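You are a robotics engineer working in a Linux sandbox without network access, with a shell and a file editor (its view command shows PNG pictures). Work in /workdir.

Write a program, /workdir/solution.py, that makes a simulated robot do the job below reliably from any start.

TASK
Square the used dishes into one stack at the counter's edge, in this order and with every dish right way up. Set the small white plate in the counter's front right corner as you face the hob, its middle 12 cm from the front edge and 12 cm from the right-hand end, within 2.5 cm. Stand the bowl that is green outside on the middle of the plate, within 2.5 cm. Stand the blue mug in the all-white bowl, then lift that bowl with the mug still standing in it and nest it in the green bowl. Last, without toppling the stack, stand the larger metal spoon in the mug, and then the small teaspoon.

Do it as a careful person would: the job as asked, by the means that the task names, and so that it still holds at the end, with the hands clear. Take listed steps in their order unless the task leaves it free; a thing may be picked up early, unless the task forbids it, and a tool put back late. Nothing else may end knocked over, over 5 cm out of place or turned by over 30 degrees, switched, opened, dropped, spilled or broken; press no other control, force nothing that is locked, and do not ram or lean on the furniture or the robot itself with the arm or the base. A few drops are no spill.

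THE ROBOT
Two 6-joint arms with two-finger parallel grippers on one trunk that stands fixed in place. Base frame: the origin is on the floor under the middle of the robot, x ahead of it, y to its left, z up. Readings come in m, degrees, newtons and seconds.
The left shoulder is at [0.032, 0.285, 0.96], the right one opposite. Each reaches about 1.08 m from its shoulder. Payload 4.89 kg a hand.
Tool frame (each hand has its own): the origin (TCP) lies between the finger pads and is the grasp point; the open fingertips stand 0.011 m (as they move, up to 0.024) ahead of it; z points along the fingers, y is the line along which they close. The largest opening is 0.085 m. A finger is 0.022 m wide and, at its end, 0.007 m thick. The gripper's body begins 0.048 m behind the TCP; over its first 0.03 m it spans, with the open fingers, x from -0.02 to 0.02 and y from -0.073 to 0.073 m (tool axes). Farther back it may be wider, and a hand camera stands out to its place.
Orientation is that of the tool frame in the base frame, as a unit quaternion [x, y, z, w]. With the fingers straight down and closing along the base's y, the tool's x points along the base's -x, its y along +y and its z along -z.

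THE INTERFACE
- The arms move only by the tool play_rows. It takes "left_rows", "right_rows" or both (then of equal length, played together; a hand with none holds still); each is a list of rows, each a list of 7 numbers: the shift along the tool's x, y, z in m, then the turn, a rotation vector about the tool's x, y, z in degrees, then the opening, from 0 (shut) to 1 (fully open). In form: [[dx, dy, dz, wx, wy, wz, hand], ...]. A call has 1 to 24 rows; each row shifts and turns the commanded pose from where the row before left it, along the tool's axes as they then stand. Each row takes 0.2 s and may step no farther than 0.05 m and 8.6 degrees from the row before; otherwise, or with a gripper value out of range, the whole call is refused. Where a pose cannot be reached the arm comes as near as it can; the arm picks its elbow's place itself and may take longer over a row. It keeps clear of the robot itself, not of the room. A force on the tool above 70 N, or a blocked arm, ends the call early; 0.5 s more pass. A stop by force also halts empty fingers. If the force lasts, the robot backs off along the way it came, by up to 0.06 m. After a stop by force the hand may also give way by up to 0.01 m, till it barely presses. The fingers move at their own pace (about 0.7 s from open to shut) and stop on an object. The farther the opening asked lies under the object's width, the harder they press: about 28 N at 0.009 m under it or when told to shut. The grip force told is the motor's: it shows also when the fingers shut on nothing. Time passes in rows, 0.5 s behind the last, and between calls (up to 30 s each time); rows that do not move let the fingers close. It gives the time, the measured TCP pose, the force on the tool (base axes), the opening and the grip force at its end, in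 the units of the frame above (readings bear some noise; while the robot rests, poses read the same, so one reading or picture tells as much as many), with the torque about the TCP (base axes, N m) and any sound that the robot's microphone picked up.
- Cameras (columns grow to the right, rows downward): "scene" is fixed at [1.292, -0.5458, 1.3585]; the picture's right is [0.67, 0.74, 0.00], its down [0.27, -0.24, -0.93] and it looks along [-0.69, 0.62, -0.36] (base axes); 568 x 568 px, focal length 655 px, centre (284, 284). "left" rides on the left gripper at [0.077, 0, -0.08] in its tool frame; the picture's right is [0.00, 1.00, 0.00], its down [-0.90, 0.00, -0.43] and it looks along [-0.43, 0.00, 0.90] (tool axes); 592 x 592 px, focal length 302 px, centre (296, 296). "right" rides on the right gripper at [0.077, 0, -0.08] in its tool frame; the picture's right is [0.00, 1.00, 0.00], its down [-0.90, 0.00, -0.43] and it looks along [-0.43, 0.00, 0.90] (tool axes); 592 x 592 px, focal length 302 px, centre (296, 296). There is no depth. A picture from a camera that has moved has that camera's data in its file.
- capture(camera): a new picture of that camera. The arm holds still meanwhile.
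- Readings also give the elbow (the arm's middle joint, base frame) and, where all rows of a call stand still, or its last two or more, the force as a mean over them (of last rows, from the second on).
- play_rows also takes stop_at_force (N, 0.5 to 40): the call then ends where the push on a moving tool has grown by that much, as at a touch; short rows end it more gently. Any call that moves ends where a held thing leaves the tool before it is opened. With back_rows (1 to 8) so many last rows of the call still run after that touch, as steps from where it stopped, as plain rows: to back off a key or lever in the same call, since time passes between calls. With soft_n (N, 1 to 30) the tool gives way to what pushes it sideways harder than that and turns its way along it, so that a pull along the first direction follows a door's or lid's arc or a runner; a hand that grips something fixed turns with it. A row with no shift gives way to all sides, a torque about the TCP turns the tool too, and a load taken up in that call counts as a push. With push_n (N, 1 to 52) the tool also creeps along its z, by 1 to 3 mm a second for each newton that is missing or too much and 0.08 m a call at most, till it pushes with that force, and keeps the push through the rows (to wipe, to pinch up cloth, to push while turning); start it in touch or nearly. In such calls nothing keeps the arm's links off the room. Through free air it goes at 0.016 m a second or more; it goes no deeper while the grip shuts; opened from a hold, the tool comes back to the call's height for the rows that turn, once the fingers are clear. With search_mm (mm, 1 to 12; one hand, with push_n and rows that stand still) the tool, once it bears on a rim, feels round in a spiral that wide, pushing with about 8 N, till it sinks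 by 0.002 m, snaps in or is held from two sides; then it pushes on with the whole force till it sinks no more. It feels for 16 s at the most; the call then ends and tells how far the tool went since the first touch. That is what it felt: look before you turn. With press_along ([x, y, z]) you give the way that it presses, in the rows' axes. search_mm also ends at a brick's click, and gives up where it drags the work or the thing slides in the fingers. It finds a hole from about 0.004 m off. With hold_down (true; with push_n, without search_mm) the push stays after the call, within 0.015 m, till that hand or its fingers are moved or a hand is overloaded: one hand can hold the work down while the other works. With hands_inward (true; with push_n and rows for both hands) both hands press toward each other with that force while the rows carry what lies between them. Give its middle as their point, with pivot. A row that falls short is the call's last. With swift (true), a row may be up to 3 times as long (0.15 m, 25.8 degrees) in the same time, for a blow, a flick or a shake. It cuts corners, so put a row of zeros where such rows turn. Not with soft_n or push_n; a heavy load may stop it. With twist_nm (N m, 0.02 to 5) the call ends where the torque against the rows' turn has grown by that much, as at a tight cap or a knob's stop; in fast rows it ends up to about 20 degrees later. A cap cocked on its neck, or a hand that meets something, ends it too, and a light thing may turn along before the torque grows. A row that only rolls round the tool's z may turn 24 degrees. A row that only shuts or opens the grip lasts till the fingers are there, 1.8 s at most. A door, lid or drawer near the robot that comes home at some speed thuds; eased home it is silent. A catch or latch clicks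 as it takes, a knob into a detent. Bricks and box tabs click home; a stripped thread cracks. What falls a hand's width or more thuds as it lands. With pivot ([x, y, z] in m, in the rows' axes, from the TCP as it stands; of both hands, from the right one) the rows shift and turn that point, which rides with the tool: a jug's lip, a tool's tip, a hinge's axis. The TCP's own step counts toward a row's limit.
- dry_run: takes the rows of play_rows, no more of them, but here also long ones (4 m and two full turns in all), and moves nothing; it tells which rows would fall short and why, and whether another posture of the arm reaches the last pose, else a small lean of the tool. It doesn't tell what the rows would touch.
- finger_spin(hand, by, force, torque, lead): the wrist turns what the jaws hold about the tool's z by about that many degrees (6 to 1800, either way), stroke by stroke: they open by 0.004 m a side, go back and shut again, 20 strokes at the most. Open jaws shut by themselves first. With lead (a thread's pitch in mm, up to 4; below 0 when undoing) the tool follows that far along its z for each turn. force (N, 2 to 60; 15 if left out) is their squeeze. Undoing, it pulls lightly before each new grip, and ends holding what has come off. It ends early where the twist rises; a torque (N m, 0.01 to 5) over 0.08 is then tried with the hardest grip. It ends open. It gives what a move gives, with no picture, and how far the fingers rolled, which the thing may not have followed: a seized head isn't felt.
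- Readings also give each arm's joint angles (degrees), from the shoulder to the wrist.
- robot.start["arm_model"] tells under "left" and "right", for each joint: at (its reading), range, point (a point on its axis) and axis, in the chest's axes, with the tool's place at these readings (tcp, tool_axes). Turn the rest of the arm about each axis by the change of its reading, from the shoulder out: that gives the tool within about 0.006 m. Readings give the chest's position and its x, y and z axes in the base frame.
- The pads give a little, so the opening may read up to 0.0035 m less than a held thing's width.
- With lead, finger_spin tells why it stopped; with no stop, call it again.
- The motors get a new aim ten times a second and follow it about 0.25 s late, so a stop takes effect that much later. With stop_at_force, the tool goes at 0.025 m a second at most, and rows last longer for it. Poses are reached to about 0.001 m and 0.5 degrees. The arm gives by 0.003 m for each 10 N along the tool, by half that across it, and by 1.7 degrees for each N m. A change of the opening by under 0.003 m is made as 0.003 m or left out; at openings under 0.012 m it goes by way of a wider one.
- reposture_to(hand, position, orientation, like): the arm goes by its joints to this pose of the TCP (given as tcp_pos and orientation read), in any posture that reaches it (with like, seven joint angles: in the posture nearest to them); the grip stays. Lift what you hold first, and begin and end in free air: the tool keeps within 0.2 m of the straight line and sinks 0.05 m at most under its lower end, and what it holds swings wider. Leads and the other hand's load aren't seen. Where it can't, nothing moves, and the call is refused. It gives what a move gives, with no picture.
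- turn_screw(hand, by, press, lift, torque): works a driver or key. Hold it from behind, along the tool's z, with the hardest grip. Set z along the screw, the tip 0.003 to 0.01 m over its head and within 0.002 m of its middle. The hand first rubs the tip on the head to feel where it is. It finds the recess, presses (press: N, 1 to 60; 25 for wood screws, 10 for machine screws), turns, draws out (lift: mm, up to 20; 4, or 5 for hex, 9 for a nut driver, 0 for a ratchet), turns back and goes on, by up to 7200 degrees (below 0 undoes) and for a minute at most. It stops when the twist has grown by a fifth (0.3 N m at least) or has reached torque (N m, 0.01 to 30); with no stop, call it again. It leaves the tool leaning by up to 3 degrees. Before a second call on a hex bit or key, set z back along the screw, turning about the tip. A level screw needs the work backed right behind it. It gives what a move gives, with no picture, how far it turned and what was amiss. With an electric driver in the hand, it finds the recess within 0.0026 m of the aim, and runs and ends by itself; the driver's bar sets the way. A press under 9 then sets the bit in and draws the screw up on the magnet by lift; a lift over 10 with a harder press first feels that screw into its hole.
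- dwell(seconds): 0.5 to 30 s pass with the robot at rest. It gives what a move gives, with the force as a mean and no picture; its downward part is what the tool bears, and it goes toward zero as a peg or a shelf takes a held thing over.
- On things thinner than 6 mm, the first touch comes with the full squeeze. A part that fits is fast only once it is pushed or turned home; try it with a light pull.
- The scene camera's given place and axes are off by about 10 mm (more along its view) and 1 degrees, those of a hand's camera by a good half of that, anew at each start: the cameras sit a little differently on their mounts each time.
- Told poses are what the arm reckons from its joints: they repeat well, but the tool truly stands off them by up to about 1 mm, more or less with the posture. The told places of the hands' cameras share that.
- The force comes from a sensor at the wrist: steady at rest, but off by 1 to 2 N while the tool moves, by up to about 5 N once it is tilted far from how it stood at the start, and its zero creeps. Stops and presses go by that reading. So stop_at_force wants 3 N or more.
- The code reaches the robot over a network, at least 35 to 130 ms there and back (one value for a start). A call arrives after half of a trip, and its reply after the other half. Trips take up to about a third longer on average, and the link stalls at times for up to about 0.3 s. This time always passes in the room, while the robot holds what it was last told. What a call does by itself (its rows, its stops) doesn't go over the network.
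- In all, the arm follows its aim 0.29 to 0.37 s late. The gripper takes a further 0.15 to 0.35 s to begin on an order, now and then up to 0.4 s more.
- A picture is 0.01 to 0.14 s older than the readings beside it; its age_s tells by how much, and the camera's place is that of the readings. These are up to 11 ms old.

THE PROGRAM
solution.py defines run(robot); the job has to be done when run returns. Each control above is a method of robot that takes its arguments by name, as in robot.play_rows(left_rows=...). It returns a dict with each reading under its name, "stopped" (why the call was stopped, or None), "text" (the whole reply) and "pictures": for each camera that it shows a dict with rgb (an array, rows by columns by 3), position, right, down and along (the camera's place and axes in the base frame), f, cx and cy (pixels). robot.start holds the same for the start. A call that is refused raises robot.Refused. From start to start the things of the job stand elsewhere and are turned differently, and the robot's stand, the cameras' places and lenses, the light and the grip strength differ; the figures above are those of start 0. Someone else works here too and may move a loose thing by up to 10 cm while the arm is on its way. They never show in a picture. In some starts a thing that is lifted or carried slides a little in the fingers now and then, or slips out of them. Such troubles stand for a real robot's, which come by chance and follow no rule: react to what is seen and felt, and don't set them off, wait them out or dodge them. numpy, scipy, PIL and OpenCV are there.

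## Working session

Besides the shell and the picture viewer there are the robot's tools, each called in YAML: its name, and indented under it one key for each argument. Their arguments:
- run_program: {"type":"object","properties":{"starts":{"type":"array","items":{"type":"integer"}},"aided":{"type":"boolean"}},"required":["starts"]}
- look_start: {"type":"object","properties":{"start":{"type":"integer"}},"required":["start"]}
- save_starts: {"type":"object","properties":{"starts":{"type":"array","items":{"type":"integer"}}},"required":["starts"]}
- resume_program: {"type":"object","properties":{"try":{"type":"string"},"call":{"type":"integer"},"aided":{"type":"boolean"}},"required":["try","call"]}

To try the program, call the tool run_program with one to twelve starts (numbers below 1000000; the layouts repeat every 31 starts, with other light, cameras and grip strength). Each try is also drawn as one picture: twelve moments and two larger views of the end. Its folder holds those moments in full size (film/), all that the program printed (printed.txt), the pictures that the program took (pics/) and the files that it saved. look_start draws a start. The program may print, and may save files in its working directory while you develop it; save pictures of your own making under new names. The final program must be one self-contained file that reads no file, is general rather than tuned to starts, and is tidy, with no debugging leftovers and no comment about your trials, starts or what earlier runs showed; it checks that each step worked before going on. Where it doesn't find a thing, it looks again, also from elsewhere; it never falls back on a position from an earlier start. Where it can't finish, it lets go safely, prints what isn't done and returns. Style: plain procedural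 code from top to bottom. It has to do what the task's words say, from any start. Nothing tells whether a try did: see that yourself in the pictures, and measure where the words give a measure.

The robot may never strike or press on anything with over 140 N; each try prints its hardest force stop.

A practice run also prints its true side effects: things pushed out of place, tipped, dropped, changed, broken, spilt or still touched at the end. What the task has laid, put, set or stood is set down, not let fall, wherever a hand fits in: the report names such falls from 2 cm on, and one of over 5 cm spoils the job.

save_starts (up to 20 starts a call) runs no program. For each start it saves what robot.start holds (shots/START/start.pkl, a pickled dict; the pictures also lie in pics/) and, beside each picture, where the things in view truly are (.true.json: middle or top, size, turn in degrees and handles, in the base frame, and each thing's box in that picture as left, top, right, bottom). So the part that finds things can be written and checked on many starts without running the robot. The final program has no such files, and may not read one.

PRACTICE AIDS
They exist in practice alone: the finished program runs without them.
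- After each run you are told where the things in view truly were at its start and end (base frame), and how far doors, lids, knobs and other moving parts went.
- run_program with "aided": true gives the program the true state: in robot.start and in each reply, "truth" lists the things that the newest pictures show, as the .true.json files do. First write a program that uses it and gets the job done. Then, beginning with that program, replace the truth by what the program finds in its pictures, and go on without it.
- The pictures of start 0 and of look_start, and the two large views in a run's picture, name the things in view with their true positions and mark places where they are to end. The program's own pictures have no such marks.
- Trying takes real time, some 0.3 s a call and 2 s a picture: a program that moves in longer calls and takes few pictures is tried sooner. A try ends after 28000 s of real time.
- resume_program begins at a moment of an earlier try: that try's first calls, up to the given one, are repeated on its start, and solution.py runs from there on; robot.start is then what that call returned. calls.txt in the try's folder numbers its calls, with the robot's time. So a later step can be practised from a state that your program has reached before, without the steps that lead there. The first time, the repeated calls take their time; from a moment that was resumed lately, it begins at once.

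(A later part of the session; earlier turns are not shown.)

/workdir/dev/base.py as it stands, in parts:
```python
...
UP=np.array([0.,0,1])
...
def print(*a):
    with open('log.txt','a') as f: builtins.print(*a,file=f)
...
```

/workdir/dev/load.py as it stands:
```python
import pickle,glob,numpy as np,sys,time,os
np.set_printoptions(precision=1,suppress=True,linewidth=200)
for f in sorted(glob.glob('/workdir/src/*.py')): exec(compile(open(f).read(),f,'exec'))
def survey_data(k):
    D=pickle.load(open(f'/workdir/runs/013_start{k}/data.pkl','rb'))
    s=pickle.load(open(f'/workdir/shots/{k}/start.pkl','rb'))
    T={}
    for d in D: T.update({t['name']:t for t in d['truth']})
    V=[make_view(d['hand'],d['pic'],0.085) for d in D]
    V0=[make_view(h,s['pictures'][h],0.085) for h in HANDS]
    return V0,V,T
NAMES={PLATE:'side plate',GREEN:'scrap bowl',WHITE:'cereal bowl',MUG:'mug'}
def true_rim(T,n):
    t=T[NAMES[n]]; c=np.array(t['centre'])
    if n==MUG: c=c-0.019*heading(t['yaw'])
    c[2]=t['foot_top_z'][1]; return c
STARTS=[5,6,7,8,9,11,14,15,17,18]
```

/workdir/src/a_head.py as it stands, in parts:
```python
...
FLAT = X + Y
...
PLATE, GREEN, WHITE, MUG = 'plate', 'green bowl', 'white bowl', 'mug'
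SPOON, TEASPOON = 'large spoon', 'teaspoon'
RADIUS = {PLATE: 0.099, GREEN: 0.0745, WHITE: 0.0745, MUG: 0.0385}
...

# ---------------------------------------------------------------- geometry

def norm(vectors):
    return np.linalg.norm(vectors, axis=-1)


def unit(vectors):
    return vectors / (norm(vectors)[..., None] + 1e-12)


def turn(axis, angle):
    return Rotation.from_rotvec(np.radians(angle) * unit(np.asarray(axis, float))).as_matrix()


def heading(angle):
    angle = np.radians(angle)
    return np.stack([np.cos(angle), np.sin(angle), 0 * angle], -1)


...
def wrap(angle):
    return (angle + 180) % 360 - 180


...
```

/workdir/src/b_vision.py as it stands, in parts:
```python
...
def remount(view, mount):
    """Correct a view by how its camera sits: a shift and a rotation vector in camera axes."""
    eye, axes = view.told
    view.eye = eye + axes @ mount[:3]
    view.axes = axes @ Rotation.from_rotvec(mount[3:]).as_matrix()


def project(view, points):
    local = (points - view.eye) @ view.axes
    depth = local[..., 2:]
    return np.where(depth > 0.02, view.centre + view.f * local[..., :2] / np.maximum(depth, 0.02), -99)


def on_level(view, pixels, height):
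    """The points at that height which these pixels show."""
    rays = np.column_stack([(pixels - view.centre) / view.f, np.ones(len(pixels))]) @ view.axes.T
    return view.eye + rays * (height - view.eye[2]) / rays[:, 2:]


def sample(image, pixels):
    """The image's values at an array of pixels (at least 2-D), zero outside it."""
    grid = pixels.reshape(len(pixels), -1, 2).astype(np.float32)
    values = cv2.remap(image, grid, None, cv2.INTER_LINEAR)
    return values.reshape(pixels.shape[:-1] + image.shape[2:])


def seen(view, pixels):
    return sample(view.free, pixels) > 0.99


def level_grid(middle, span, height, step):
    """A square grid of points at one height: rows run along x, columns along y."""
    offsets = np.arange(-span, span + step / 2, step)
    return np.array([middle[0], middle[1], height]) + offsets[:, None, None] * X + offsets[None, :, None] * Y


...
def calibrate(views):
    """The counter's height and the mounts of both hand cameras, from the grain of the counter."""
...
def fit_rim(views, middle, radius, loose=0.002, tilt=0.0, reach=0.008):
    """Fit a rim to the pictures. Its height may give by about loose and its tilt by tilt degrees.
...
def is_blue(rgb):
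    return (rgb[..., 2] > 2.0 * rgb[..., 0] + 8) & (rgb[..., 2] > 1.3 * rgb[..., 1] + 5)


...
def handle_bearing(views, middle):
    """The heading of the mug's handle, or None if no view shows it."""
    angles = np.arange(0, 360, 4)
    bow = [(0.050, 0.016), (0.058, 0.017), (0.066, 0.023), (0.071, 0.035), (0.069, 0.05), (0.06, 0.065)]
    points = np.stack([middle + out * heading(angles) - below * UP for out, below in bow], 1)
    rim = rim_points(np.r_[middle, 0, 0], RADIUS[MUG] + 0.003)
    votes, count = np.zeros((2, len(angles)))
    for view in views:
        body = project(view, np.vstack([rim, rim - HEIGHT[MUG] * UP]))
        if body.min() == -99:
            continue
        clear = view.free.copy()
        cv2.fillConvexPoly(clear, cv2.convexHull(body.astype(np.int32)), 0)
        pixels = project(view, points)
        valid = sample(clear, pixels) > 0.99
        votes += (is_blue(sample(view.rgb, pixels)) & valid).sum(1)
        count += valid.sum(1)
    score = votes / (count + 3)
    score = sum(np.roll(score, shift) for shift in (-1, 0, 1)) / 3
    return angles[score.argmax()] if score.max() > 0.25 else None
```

View /workdir/v/a.jpg

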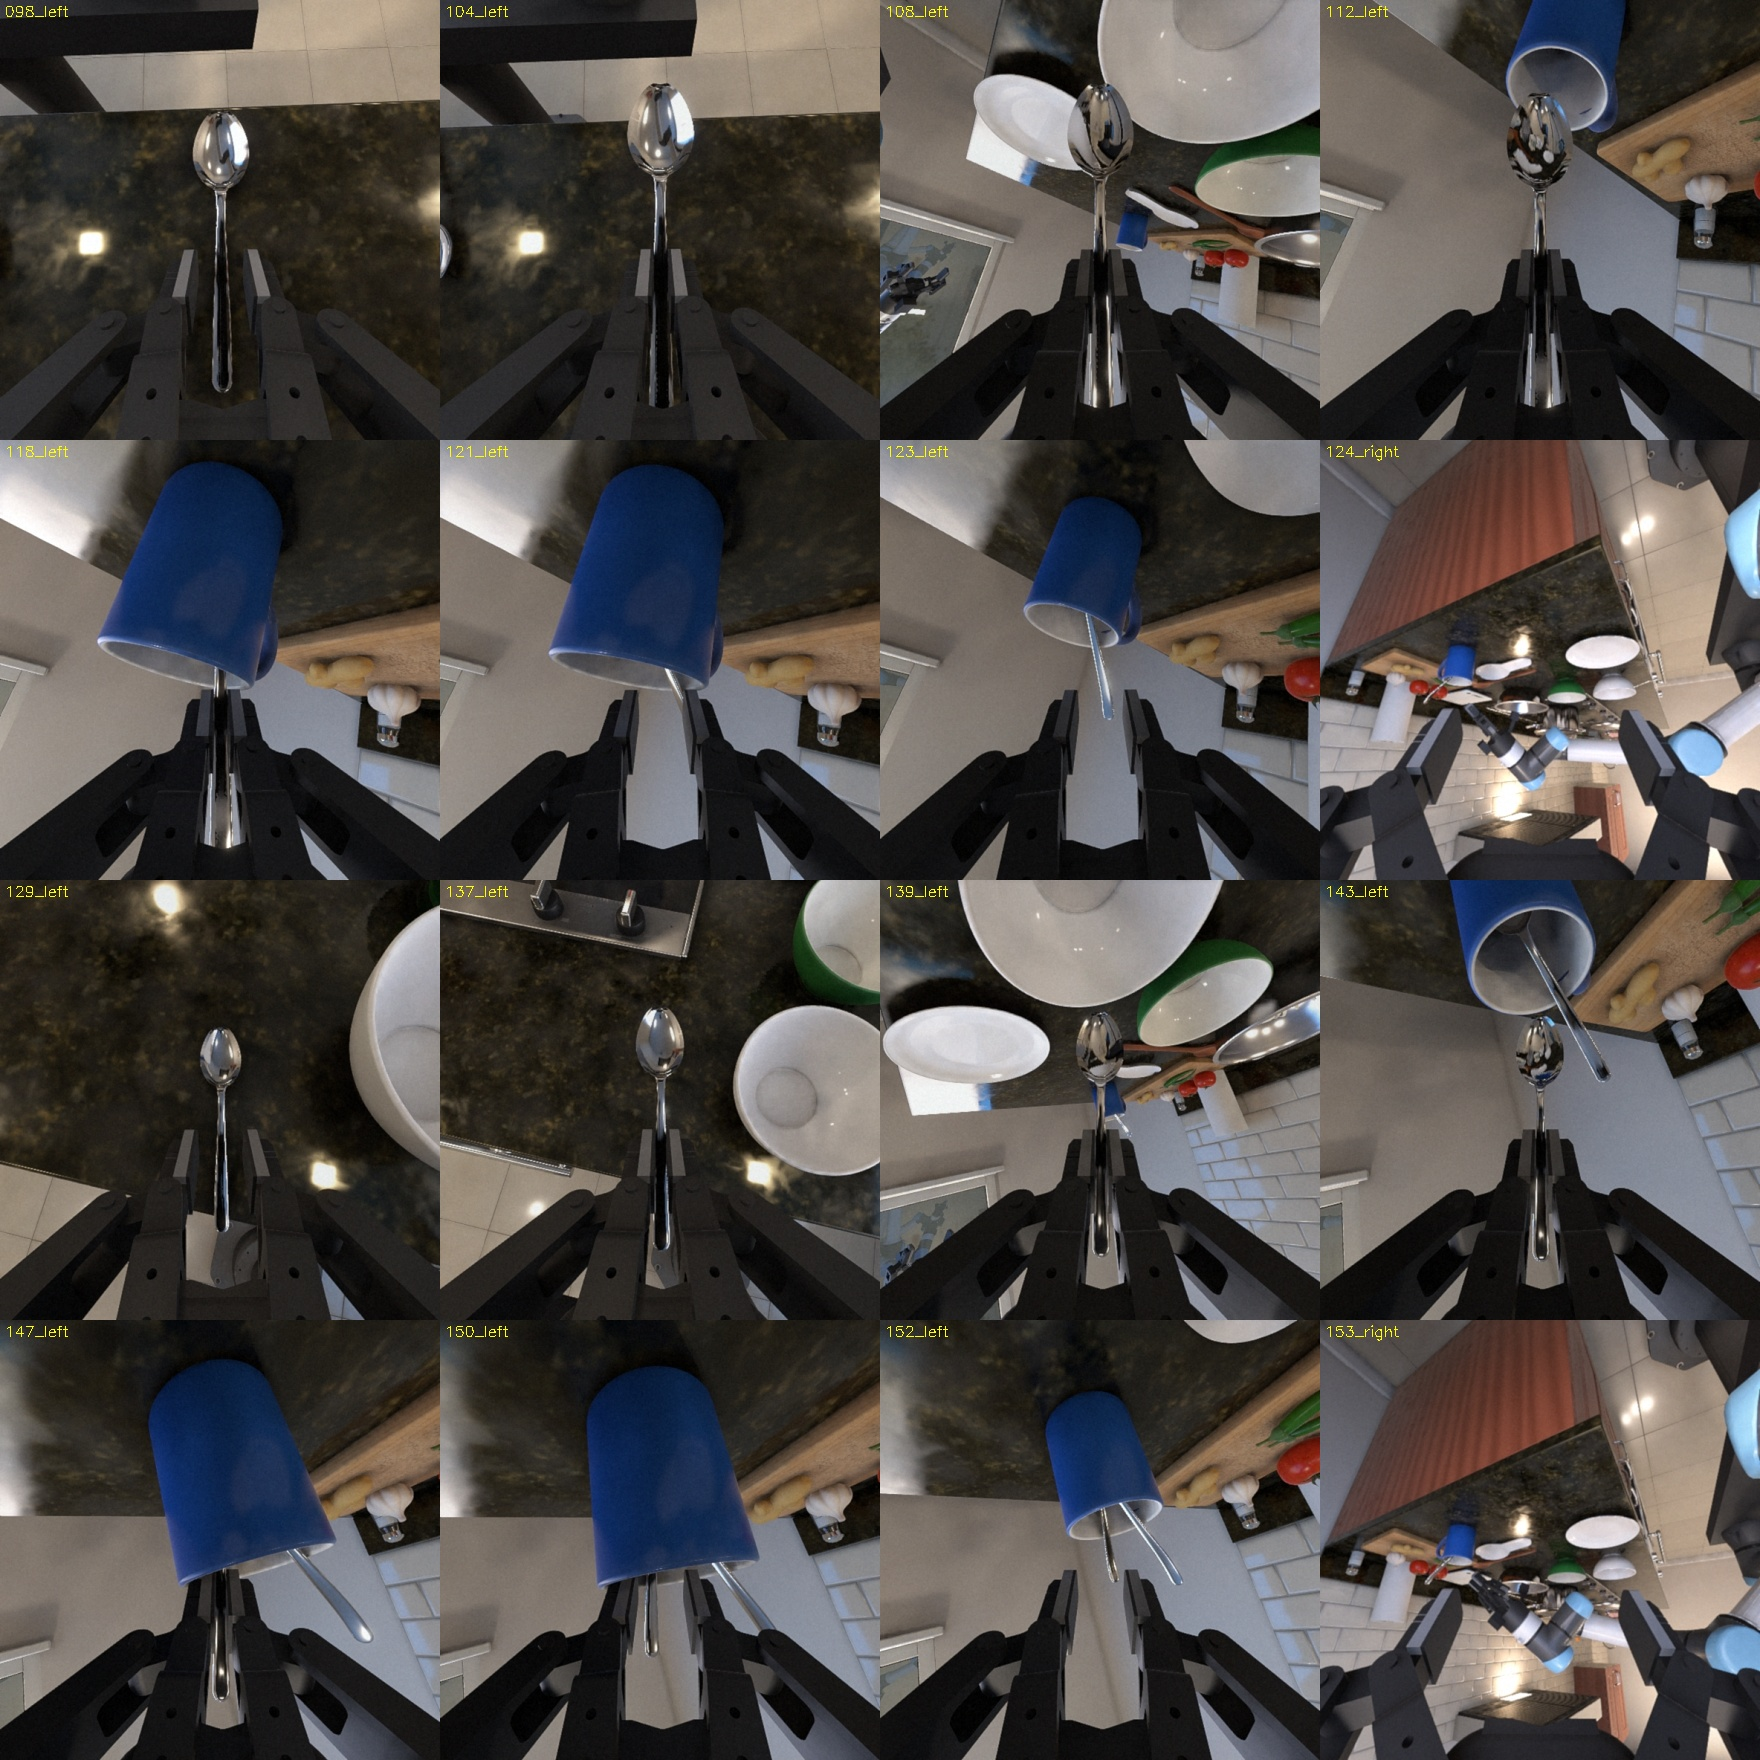

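```bash
cd /workdir; cat > dev/t3.py <<'EOF'
exec(open('/workdir/dev/load.py').read())
cal=pickle.load(open('/workdir/dev/cal.pkl','rb'))
ims=[]
for k in (5,7,14,6):
    V0,V,T=survey_data(k); top,m=cal[k]
    for v in V: remount(v,m[v.hand])
    c=true_rim(T,MUG); u=heading(T['mug']['yaw']); row=[]
    for v in V[:5]:
        p=project(v,c-0.045*UP); s=4; W=70
        M=np.array([[s,0,-s*p[0]+W*2],[0,s,-s*p[1]+W*2]])
        im=cv2.warpAffine(np.sqrt(v.rgb)*16,M,(W*4,W*4),flags=cv2.INTER_CUBIC)
        for out,below in [(0.050, 0.016), (0.058, 0.017), (0.066, 0.023), (0.071, 0.035), (0.069, 0.05), (0.06, 0.065)]:
            q=M@np.r_[project(v,c+out*u-below*UP),1]; cv2.circle(im,tuple(int(x) for x in q),2,(255,0,0),-1)
        row.append(im)
    ims.append(np.hstack(row))
    if k in (5,):
        g=level_grid([0.45,-0.4],0.1116,top,0.0008)
        ims.append(np.hstack([np.sqrt(sample(v.rgb,project(v,g)))[:280,:280]*16 for v in V[:5]]))
cv2.imwrite('v/a.jpg',np.vstack(ims)[...,::-1])
EOF
python3 dev/t3.py
```

```text
[ WARN:0@2.958] global loadsave.cpp:1063 imwrite_ Unsupported depth image for selected encoder is fallbacked to CV_8U.
```

View /workdir/v/a.jpg

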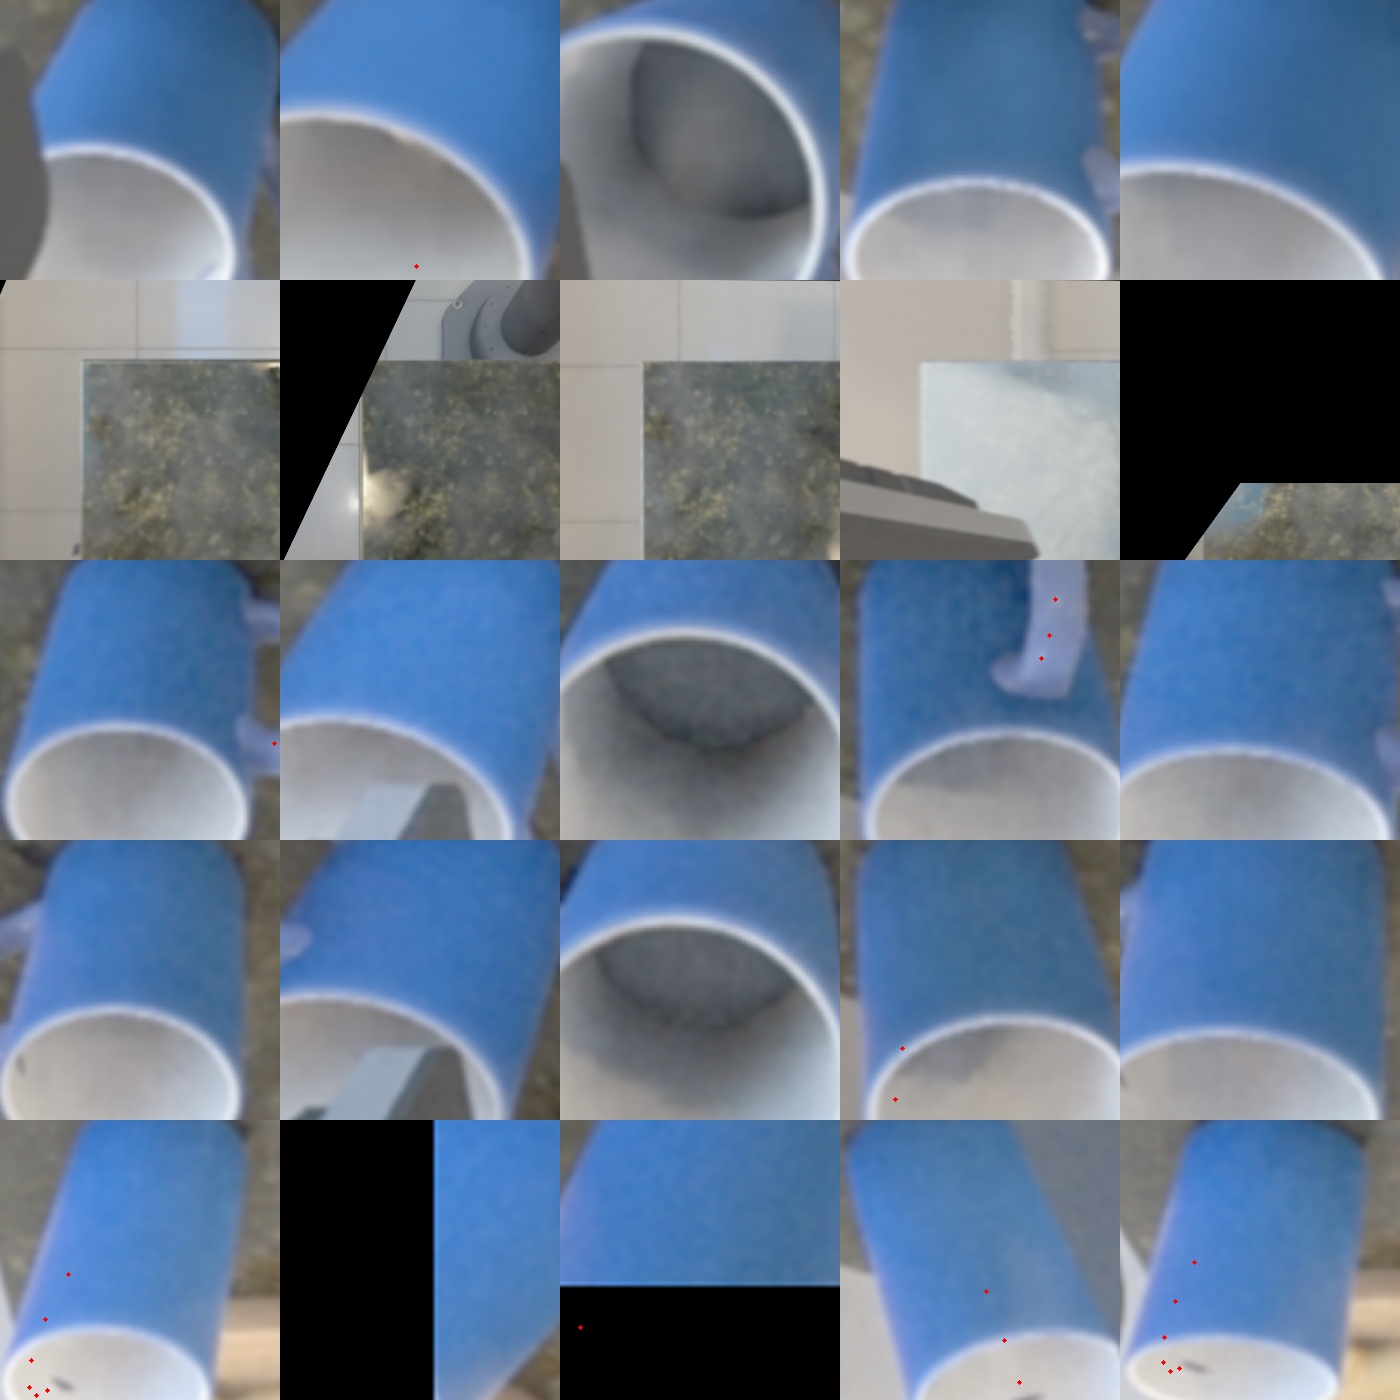

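```bash
cd /workdir; cat > dev/t4.py <<'EOF'
exec(open('/workdir/dev/load.py').read())
mp=matched_pixels
for k in STARTS[:6]:
    V0,V,T=survey_data(k); W=V0+V[:10]; M=mp(W); o=f'{k} n{sum(len(m[2]) for m in M)}'
    edge=T['counter front strip']['top'][0]-0.135 if 'counter front strip' in T else 0.4
    def run(M,tag,W=W):
        global matched_pixels,o
        matched_pixels=lambda v:M
        for v in W: remount(v,np.zeros(6))
        top,m=calibrate(W); o+=f' | {tag} {(top-.91)*1000:.2f}'
    run(M,'all')
    def filt(fn):
        out=[]
        for a,b,p,q in M:
            g=fn(a,b,p,q)
            if g.sum()>=8: out.append((a,b,p[g],q[g]))
        return out
    run(filt(lambda a,b,p,q:on_level(a,p,.91)[:,0]<edge+0.27),'front')
    run(filt(lambda a,b,p,q:(sample(cv2.dilate(a.grey,np.ones((15,15))),p[:,None])[:,0]<np.log(110))),'dark')
    run(filt(lambda a,b,p,q:np.full(len(p),a.hand==b.hand)),'same')
    for v in W: v.centre=v.centre+0.5
    run(M,'c+.5')
    for v in W: v.centre=v.centre-1
    run(M,'c-.5')
    print(o)
EOF
python3 dev/t4.py
```

```text
5 n9180 | all 0.59 | front 0.55 | dark 0.59 | same 0.58 | c+.5 0.61 | c-.5 0.57
6 n5734 | all 0.88 | front 0.87 | dark 0.88 | same 0.75 | c+.5 0.96 | c-.5 0.78
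7 n6367 | all 1.06 | front 1.03 | dark 1.06 | same 1.07 | c+.5 1.13 | c-.5 0.98
8 n7998 | all 1.19 | front 1.20 | dark 1.18 | same 1.17 | c+.5 1.25 | c-.5 1.14
9 n8433 | all 1.38 | front 1.49 | dark 1.37 | same 1.37 | c+.5 1.39 | c-.5 1.36
11 n8230 | all 0.30 | front 0.29 | dark 0.30 | same 0.34 | c+.5 0.33 | c-.5 0.27
```

```bash
cd /workdir; cat > dev/t4.py <<'EOF'
exec(open('/workdir/dev/load.py').read())
for k in STARTS:
    V0,V,T=survey_data(k); W=V0+V[:10]; M=matched_pixels(W); top,m=pickle.load(open('dev/cal.pkl','rb'))[k]
    for v in W: remount(v,m[v.hand])
    P=[]
    for a,b,p,q in M:
        g=(norm(on_level(a,p,top)-on_level(b,q,top))<0.002)&(norm(on_level(a,p,top)-a.eye)<0.65)
        if g.sum()>8: P.append((a,b,p[g],q[g]))
    f0=W[0].f
    def res(x,mode):
        for v in W:
            i=HANDS.index(v.hand); remount(v,x[1+6*i:7+6*i]); v.f=f0*(1+x[13+i]*(mode>0))
        def und(v,p):
            d=(p-v.centre)/v.f; return v.centre+(p-v.centre)*(1+x[15+HANDS.index(v.hand)]*(mode>1)*(d**2).sum(1,keepdims=True))
        return np.r_[np.concatenate([(on_level(a,und(a,p),x[0])-on_level(b,und(b,q),x[0]))[:,:2].ravel()*1000 for a,b,p,q in P]),x[13:]]
    o=f'{k}'
    for mode in (0,1,2):
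        r=least_squares(res,np.r_[top,m['left'],m['right'],0,0,0,0],args=(mode,),loss='cauchy',f_scale=0.4,x_scale=0.01)
        o+=f' | {(r.x[0]-.91)*1000:.2f} cost {r.cost:.0f} {r.x[13:13+2*mode]*1000}'
    print(o)
EOF
python3 dev/t4.py
```

```text
5 | 0.59 cost 559 [] | 0.55 cost 557 [1.9 0.5] | 0.55 cost 557 [ 1.8  0.6  0.4 -0.3]
6 | 0.89 cost 362 [] | 0.81 cost 360 [1.8 2.6] | 0.78 cost 360 [ 1.7  2.5 -0.4 -1.2]
7 | 1.06 cost 448 [] | 1.01 cost 448 [0.7 1.9] | 1.00 cost 443 [ 0.6  2.2  3.1 -0.9]
8 | 1.20 cost 553 [] | 1.27 cost 543 [ 0.3 -3.6] | 1.32 cost 540 [-0.3 -3.9 -0.9  1.7]
9 | 1.37 cost 672 [] | 1.41 cost 656 [ 2.6 -5.1] | 1.41 cost 656 [ 2.6 -5.   0.4 -0.3]
11 | 0.30 cost 522 [] | 0.29 cost 520 [-0.3  1.7] | 0.27 cost 517 [-0.2  1.7  1.1 -1.7]
14 | 0.45 cost 457 [] | 0.56 cost 441 [ 3.8 -8.4] | 0.58 cost 440 [ 4.1 -8.7  0.9  1.9]
15 | 0.52 cost 447 [] | 0.53 cost 446 [-0.7  0.2] | 0.53 cost 446 [-0.8  0.2  0.3  0.5]
17 | 0.89 cost 598 [] | 0.75 cost 569 [7.5 1.9] | 0.76 cost 568 [7.8 1.9 0.5 0.4]
18 | 0.06 cost 513 [] | 0.02 cost 507 [ 3.8 -0.7] | 0.02 cost 506 [ 3.6 -0.7 -0.3 -0.1]
```

```bash
cd /workdir; python3 - <<'EOF'
s=open('src/b_vision.py').read()
s=s.replace("(rgb[..., 2] > 2.0 * rgb[..., 0] + 8) & (rgb[..., 2] > 1.3 * rgb[..., 1] + 5)","(rgb[..., 2] > 1.45 * rgb[..., 0] + 4) & (rgb[..., 2] > 1.3 * rgb[..., 1] + 3)")
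s=s.replace('''"""The heading of the mug's handle, or None if no view shows it."""''','''"""The heading of the mug's handle: where it is seen, or else where the mug hides it."""''')
s=s.replace('''    score = votes / (count + 3)
    score = sum(np.roll(score, shift) for shift in (-1, 0, 1)) / 3
    return angles[score.argmax()] if score.max() > 0.25 else None
''','''    score = (votes + 0.6) / (count + 2)
    return angles[sum(np.roll(score, shift) for shift in (-1, 0, 1)).argmax()]
''')
s=s.replace("(0.050, 0.016), (0.058, 0.017), (0.066, 0.023), (0.071, 0.035), (0.069, 0.05), (0.06, 0.065)","(0.050, 0.019), (0.058, 0.019), (0.066, 0.024), (0.071, 0.035), (0.069, 0.05), (0.06, 0.065)")
open('src/b_vision.py','w').write(s)
EOF
cat > dev/t5.py <<'EOF'
exec(open('/workdir/dev/load.py').read())
cal=pickle.load(open('/workdir/dev/cal.pkl','rb'))
res={}
for k in STARTS:
    V0,V,T=survey_data(k); top,m=cal[k]
    for v in V: remount(v,m[v.hand])
    for n in RADIUS:
        c=true_rim(T,n); near=[v for v in V if norm((v.eye-c)*FLAT)<0.45]
        for dr in (-0.001,-0.0005,0,0.0005,0.001,0.0015):
            f=fit_rim(near,c,RADIUS[n]+dr,loose=0.01); res.setdefault((n,dr),[]).append([*(f.middle-c)[:2]*1000,(f.middle[2]-top)*1000,f.support*100])
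    print(k,wrap(handle_bearing(V[:5],true_rim(T,MUG))-T['mug']['yaw']),end='; ')
print()
for key,v in res.items(): print(key,np.mean(v,0),np.std(v,0))
EOF
python3 dev/t5.py
```

```text
5 -2.0; 6 44.0; 7 -3.0; 8 5.0; 9 0.0; 11 1.0; 14 2.0; 15 2.0; 17 -3.0; 18 -1.0; 
('plate', -0.001) [ 0.2 -1.8 23.1 57.9] [0.6 0.9 0.6 4.9]
('plate', -0.0005) [ 0.1 -1.3 22.3 71. ] [0.6 0.8 0.5 5.5]
('plate', 0) [ 0.1 -0.9 21.4 84.2] [0.5 0.7 0.4 5.5]
('plate', 0.0005) [ 0.1 -0.6 20.6 94.8] [0.5 0.6 0.3 3.7]
('plate', 0.001) [ 0.  -0.3 20.  97.3] [0.4 0.5 0.2 1.9]
('plate', 0.0015) [ 0.  -0.1 19.5 90.7] [0.5 0.6 0.3 4.9]
('green bowl', -0.001) [-0.9 -0.2 69.3 96.4] [0.8 0.4 0.5 4.6]
('green bowl', -0.0005) [-0.5 -0.2 69.1 95.3] [0.8 0.6 0.5 7.1]
('green bowl', 0) [-0.1 -0.1 68.8 93.2] [0.9 0.9 0.7 8.6]
('green bowl', 0.0005) [ 0.3 -0.1 68.5 84.2] [1.2 1.4 0.9 8.8]
('green bowl', 0.001) [ 0.7  0.  68.2 75.1] [1.5 2.  1.2 6.4]
('green bowl', 0.0015) [ 1.   0.1 67.9 68.4] [1.9 2.6 1.4 7.6]
('white bowl', -0.001) [-0.1  1.3 70.4 66.1] [ 0.7  0.7  1.9 10.3]
('white bowl', -0.0005) [-0.1  0.8 69.4 71.8] [0.6 0.7 1.  9.7]
('white bowl', 0) [-0.1  0.2 68.8 83.7] [0.6 0.5 0.4 9.2]
('white bowl', 0.0005) [-0.  -0.3 68.3 91.9] [0.7 0.5 0.5 5.7]
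('white bowl', 0.001) [ 0.1 -0.7 67.9 87.3] [0.7 0.5 0.6 4.2]
('white bowl', 0.0015) [ 0.1 -1.2 67.5 73.7] [0.8 0.6 1.2 4. ]
('mug', -0.001) [-1.1 -0.3 96.3 66.4] [ 1.2  1.4  1.1 23.4]
('mug', -0.0005) [-0.5 -0.4 95.9 84.6] [ 1.   1.2  0.7 28.5]
('mug', 0) [-0.1 -0.4 95.5 89.5] [ 0.8  1.1  0.5 29.8]
('mug', 0.0005) [ 0.2 -0.5 95.3 87.9] [ 0.8  1.   0.4 29.4]
('mug', 0.001) [ 0.8 -0.7 94.9 80.8] [ 1.1  1.   0.5 27.6]
('mug', 0.0015) [ 1.5 -1.1 94.4 73.9] [ 1.5  1.1  0.7 26.1]
```

```bash
cd /workdir; sed -i 's/^RADIUS = .*/RADIUS = {PLATE: 0.1, GREEN: 0.0743, WHITE: 0.075, MUG: 0.0387}/; s/^HEIGHT = .*/HEIGHT = {PLATE: 0.02, GREEN: 0.068, WHITE: 0.068, MUG: 0.095}/' src/a_head.py
cat > dev/t6.py <<'EOF'
exec(open('/workdir/dev/load.py').read())
cal=pickle.load(open('/workdir/dev/cal.pkl','rb'))
acc={}
s=np.arange(-0.02,0.21,0.0004); t=np.arange(-0.03,0.03,0.0004)
rows=[]
for k in STARTS:
    V0,V,T=survey_data(k); top,m=cal[k]
    for v in V: remount(v,m[v.hand])
    row=[]
    for n,L in (('spoon',0.189),('teaspoon',0.14)):
        sc=L/0.189
        c=np.array(T[n]['centre']); u=heading(T[n]['yaw']); w=np.cross(UP,u); e=c-u*L/2; e[2]=top
        z=np.interp(s,[0,0.05,0.08,0.115,0.135,0.189],[0.002,0.008,0.0135,0.017,0.014,0.012])
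        g=e+sc*(s[None,:,None]*u+t[:,None,None]*w+z[None,:,None]*UP)
        v=min(V[5:],key=lambda v:norm((v.eye-c)*[1,1,0.5]))
        row.append(np.sqrt(sample(v.rgb,project(v,g)))*16)
        for v in V[5:]:
            p=project(v,g)
            if seen(v,p).all(): 
                G=sample(v.grey,p); acc.setdefault(n,[]).append(np.hypot(*np.gradient(G)))
    rows.append(np.hstack(row))
A=np.hstack([np.mean(acc[n],0) for n in acc]); A=A/A.max()*255
rows.append(np.dstack([A]*3))
cv2.imwrite('v/a.jpg',np.vstack(rows)[...,::-1].clip(0,255).astype(np.uint8))
for n in acc:
    M=np.mean(acc[n],0)
    print(n,[(round(s[i]*1000),round(t[M[:75,i].argmax()]*1000,1),round(t[75+M[75:,i].argmax()]*1000,1)) for i in list(range(50,350,25))+list(range(350,530,10))].__repr__().replace('np.float64',''))
EOF
python3 dev/t6.py
```

```text
spoon [(0, (-3.6), (2.4)), (10, (-8.0), (6.0)), (20, (-8.0), (6.0)), (30, (-7.6), (5.6)), (40, (-7.6), (5.6)), (50, (-7.2), (5.2)), (60, (-6.4), (4.8)), (70, (-5.6), (4.4)), (80, (-5.2), (4.0)), (90, (-4.4), (4.0)), (100, (-4.0), (3.6)), (110, (-3.6), (3.6)), (120, (-3.6), (3.6)), (124, (-4.0), (4.0)), (128, (-4.8), (4.8)), (132, (-10.0), (10.0)), (136, (-13.6), (13.6)), (140, (-16.4), (16.0)), (144, (-18.0), (17.6)), (148, (-19.2), (18.8)), (152, (-19.6), (19.6)), (156, (-20.0), (20.0)), (160, (-20.0), (20.0)), (164, (-19.2), (19.6)), (168, (-18.4), (18.8)), (172, (-17.2), (17.6)), (176, (-15.6), (16.0)), (180, (-13.6), (14.0)), (184, (-11.2), (11.2)), (188, (-0.8), (4.0))]
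teaspoon [(0, (-3.6), (0.8)), (10, (-7.6), (7.2)), (20, (-6.8), (6.8)), (30, (-7.2), (6.8)), (40, (-6.4), (6.4)), (50, (-6.0), (6.4)), (60, (-5.2), (6.0)), (70, (-4.8), (5.6)), (80, (-4.4), (5.2)), (90, (-4.0), (4.8)), (100, (-3.2), (4.4)), (110, (-2.8), (4.4)), (120, (-3.2), (4.8)), (124, (-4.0), (5.2)), (128, (-5.6), (6.4)), (132, (-10.4), (11.6)), (136, (-13.6), (14.8)), (140, (-15.6), (16.8)), (144, (-16.8), (18.8)), (148, (-18.8), (20.0)), (152, (-19.2), (20.8)), (156, (-19.6), (20.8)), (160, (-19.2), (20.4)), (164, (-18.4), (19.6)), (168, (-17.6), (18.4)), (172, (-16.0), (17.2)), (176, (-14.0), (15.6)), (180, (-12.8), (13.6)), (184, (-10.4), (11.2)), (188, (-0.4), (2.8))]
```

View /workdir/v/a.jpg

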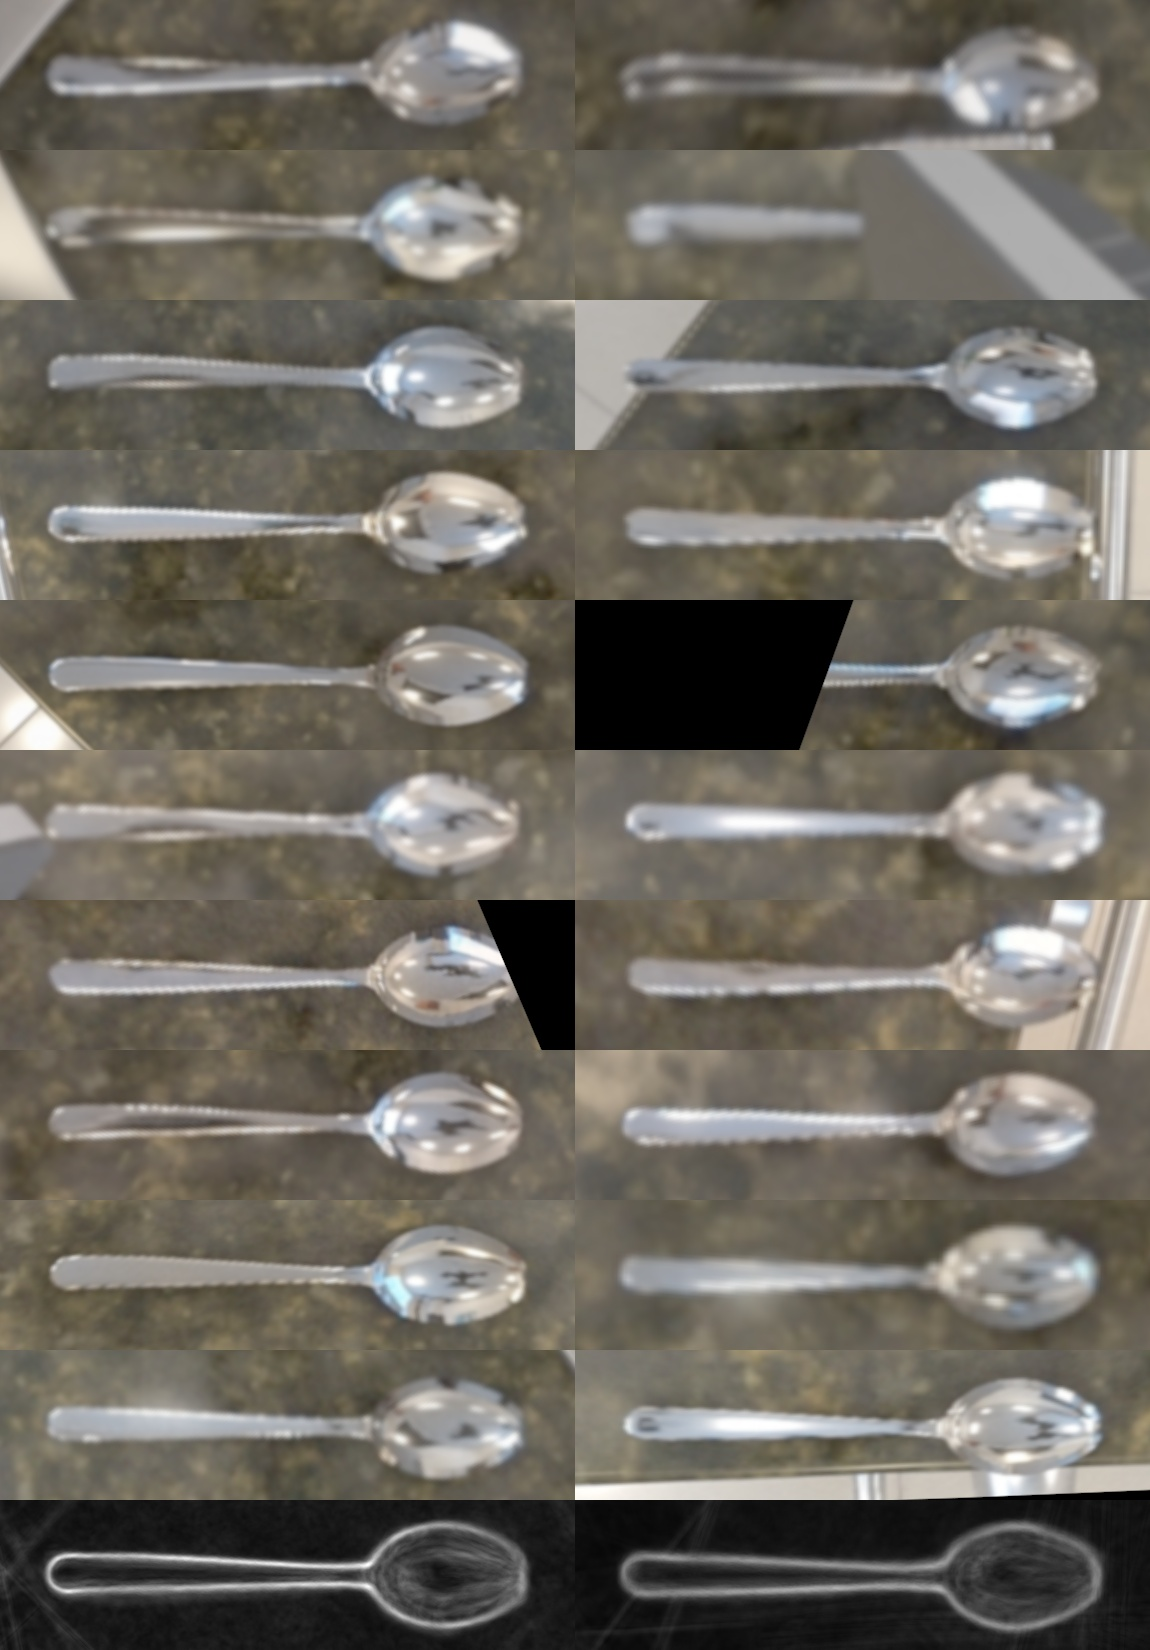

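```bash
cd /workdir; cat >> src/a_head.py <<'EOF'
EOF
python3 - <<'EOF'
s=open('/workdir/src/a_head.py').read()
s=s.replace('''

# ---------------------------------------------------------------- geometry''','''LENGTH = {SPOON: 0.189, TEASPOON: 0.14}
# A lying spoon from the end of its handle: place, half width and height, in thousandths of its length.
SPOON_SHAPE = np.array([
    [0, 0, 10], [10, 23, 11], [42, 35, 15], [210, 34, 36], [320, 29, 52], [420, 24, 70], [530, 20, 83],
    [645, 19, 88], [677, 25, 82], [698, 53, 76], [720, 72, 74], [741, 86, 72], [783, 100, 70],
    [831, 105, 68], [889, 97, 66], [931, 83, 65], [974, 58, 64], [995, 30, 63], [1000, 0, 63]]) / 1000


# ---------------------------------------------------------------- geometry''',1)
s=s.replace("MUG: 0.095}\n\nLENGTH","MUG: 0.095}\nLENGTH")
open('/workdir/src/a_head.py','w').write(s)
EOF
cat > src/c_spoons.py <<'EOF'
# ---------------------------------------------------------------- finding the spoons

def spoon_outline(name):
    """Points round a spoon (x towards its head, z up), their outward normals, and which are on its head."""
    loop = np.vstack([SPOON_SHAPE, SPOON_SHAPE[-2::-1] * [1, -1, 1]]) * LENGTH[name]
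    run = np.r_[0, np.cumsum(norm(np.diff(loop, axis=0)))]
    points, before, after = (
        np.column_stack([np.interp((np.arange(80) + shift) * run[-1] / 80, run, part) for part in loop.T])
        for shift in (0.5, 0.2, 0.8))
    return points, unit(np.cross(UP, after - before)), points[:, 0] > 0.68 * LENGTH[name]


def outline_contrast(view, points, normals):
    """How much brighter the picture is just inside an outline than outside it (-1 to 1), and where it shows."""
    gap = normals * norm(points - view.eye)[..., None] * 1.3 / view.f
    inner, outer = project(view, points - gap), project(view, points + gap)
    valid = seen(view, outer)
    drop = sample(view.grey, inner) - sample(view.grey, outer)
    return drop / (np.abs(drop) + 0.15) * valid, valid


def fit_spoon(views, name, end, yaw, reach=0.006):
    """Fit a lying spoon to the pictures: the end of its handle, its heading and how well it fits."""
    points, normals, head = spoon_outline(name)
    half = LENGTH[name] / 2
    middle = end + half * heading(yaw)
    steps = np.array(list(itertools.product(np.linspace(-1, 1, 9), repeat=3)))
    for size in (reach, reach / 3, reach / 9):
        yaws = yaw + np.degrees(steps[:, 2] * size / half)
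        middles = middle + steps * FLAT * size
        axes = np.stack([heading(yaws), heading(yaws + 90), np.tile(UP, (len(yaws), 1))], 1)
        outline = middles[:, None] + (points - half * X) @ axes
        total, count = np.sum([outline_contrast(view, outline, normals @ axes) for view in views], 0)
        parts = [total[:, part].sum(1) / (count[:, part].sum(1) + 4) for part in (head, ~head)]
        best = np.argmax(parts[0] + parts[1])
        middle, yaw = middles[best], yaws[best]
    score = np.sqrt(max(parts[0][best], 0) * max(parts[1][best], 0))
    return SimpleNamespace(end=middle - half * heading(yaw), yaw=wrap(yaw), score=score)


def spot_spoon(views, name, middle, span):
    """The best fit of a spoon that lies on the counter within span of a place on it."""
    step, pad, levels = 0.002, 52, np.array([0.004, 0.009, 0.014])
    fields = []
    for level in levels:
        grid = level_grid(middle, span + pad * step, middle[2] + level, step)
        total, count = np.zeros(grid.shape[:2] + (2,), np.float32), 0.5
        for view in views:
            pixels = project(view, grid)
            valid = cv2.erode(seen(view, pixels).astype(np.float32), np.ones((5, 5), np.uint8))[..., None]
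            slope = np.stack(np.gradient(cv2.GaussianBlur(sample(view.grey, pixels), (0, 0), 0.7)), -1)
            total += valid * slope / (norm(slope)[..., None] + 0.08)
            count = count + valid
        fields.append(np.moveaxis(total / count, -1, 0).copy())
    points, normals, head = spoon_outline(name)
    layers = np.abs(points[:, 2:] - levels).argmin(1)
    inner = grid[pad:-pad, pad:-pad]
    size, guesses = len(inner), []
    for yaw in range(0, 360, 3):
        cells = np.rint((points - LENGTH[name] / 2 * X) @ turn(UP, yaw).T / step).astype(int) + pad
        sums = np.zeros((2, size, size), np.float32)
        for (i, j, _), (nx, ny, _), layer, part in zip(cells, (normals @ turn(UP, yaw).T).tolist(), layers, head):
            slope = fields[layer][:, i:i + size, j:j + size]
            sums[int(part)] -= nx * slope[0] + ny * slope[1]
        score = sums.clip(0).prod(0)
        guesses.append((score.max(), yaw, inner.reshape(-1, 3)[score.argmax()] - levels[-1] * UP))
    guesses.sort(key=lambda guess: -guess[0])
    fits = [fit_spoon(views, name, at - LENGTH[name] / 2 * heading(yaw), yaw) for _, yaw, at in guesses[:6]]
    return max(fits, key=lambda fit: fit.score)


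EOF
cat > dev/t7.py <<'EOF'
exec(open('/workdir/dev/load.py').read())
cal=pickle.load(open('/workdir/dev/cal.pkl','rb'))
for k in STARTS:
    V0,V,T=survey_data(k); top,m=cal[k]
    for v in V: remount(v,m[v.hand])
    for n,tn in ((SPOON,'spoon'),(TEASPOON,'teaspoon')):
        o=f'{k} {tn}'
        for vs,mid in ((V[5:10],[0.55,0.45]),(V[10:],[0.55,0.45]),(V[9:10],[0.55,0.45]),(V[:1],[0.65,-0.2])):
            t=time.time(); f=spot_spoon(vs,n,np.r_[mid,top],0.28)
            e=(f.end+LENGTH[n]/2*heading(f.yaw)-T[tn]['centre'])[:2]*1000
            o+=f" | s{f.score:.2f} {e if norm(e)<15 else 'x'} {wrap(f.yaw-T[tn]['yaw']):.0f}"
        print(o,'t%.1f'%(time.time()-t))
EOF
python3 dev/t7.py
```

```text
5 spoon | s0.69 [-0.2  0. ] -1 | s0.66 [-0.3  0.3] -2 | s0.64 [ 0.7 -0.7] -1 | s0.42 x -139 t1.5
5 teaspoon | s0.72 [ 0.7 -0.2] 0 | s0.45 x -12 | s0.62 [0.7 0. ] 1 | s0.49 x -90 t1.5
6 spoon | s0.69 [ 0.8 -0.2] 1 | s0.70 [1.8 0.8] 1 | s0.67 [1.8 1.2] 1 | s0.50 x -24 t1.5
6 teaspoon | s0.75 [ 0.7 -1.2] 2 | s0.68 [ 0.2 -0.7] 1 | s0.47 x -77 | s0.53 x -97 t1.5
7 spoon | s0.74 [0.5 1.3] 1 | s0.74 [0.3 0.8] 1 | s0.76 [0.  1.2] 1 | s0.39 x -79 t1.3
7 teaspoon | s0.74 [ 0.  -0.2] 0 | s0.64 [ 1.8 -1.2] 0 | s0.68 [-0.3 -0.5] 0 | s0.42 x 127 t1.6
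8 spoon | s0.80 [ 0.7 -0.8] 0 | s0.72 [ 0.8 -0.8] 0 | s0.74 [2.8 0.2] 0 | s0.44 x 161 t1.6
8 teaspoon | s0.71 [ 1.3 -0.8] 1 | s0.65 [ 1.2 -0.8] 1 | s0.72 [ 1.3 -0.5] 1 | s0.40 x -6 t1.6
9 spoon | s0.79 [0.8 1. ] 1 | s0.74 [ 0.5 -0.2] 1 | s0.37 x 51 | s0.44 x 125 t1.6
9 teaspoon | s0.70 [-0.8  1. ] -0 | s0.48 x 64 | s0.72 [ 0.2 -0.2] 0 | s0.36 x 166 t1.6
11 spoon | s0.70 [1.  1.3] 0 | s0.71 [0.5 2.3] 1 | s0.73 [1.3 1.8] 1 | s0.48 x 143 t1.6
11 teaspoon | s0.71 [0.5 0.5] 1 | s0.74 [0.5 0.3] 1 | s0.76 [ 0.5 -0.5] 0 | s0.50 x -76 t1.5
14 spoon | s0.72 [-1. -1.] -1 | s0.73 [-2.2  0.3] -1 | s0.67 [-1.  -1.7] -2 | s0.44 x 31 t1.5
14 teaspoon | s0.47 x -31 | s0.53 [ 1.2 -0.8] -0 | s0.52 [ 2.2 -1. ] 1 | s0.34 x -35 t1.4
15 spoon | s0.78 [-0.7  0.7] -0 | s0.79 [-0.7  0.8] 0 | s0.75 [-0.7  0.8] 0 | s0.40 x -75 t1.6
15 teaspoon | s0.72 [-1.3 -0.5] -0 | s0.78 [-1.2 -0.3] -0 | s0.75 [-1.  -0.2] -1 | s0.39 x 84 t1.3
17 spoon | s0.77 [-0.5 -0.7] 0 | s0.52 [-0.2 -0.7] 1 | s0.76 [-0.5 -0.7] 1 | s0.39 x -107 t1.5
17 teaspoon | s0.80 [-0.2 -1.2] -0 | s0.73 [-0.2 -2.5] -0 | s0.71 [ 0.2 -0.7] -2 | s0.37 x -2 t1.6
18 spoon | s0.78 [-0.2  0.3] 1 | s0.73 [-1.  0.] 1 | s0.72 [-0.3  0.2] 1 | s0.39 x 56 t1.5
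18 teaspoon | s0.62 [-0.3  0.2] 0 | s0.58 [-0.8 -0.2] 1 | s0.56 [0. 0.] 0 | s0.43 x -4 t1.5
```

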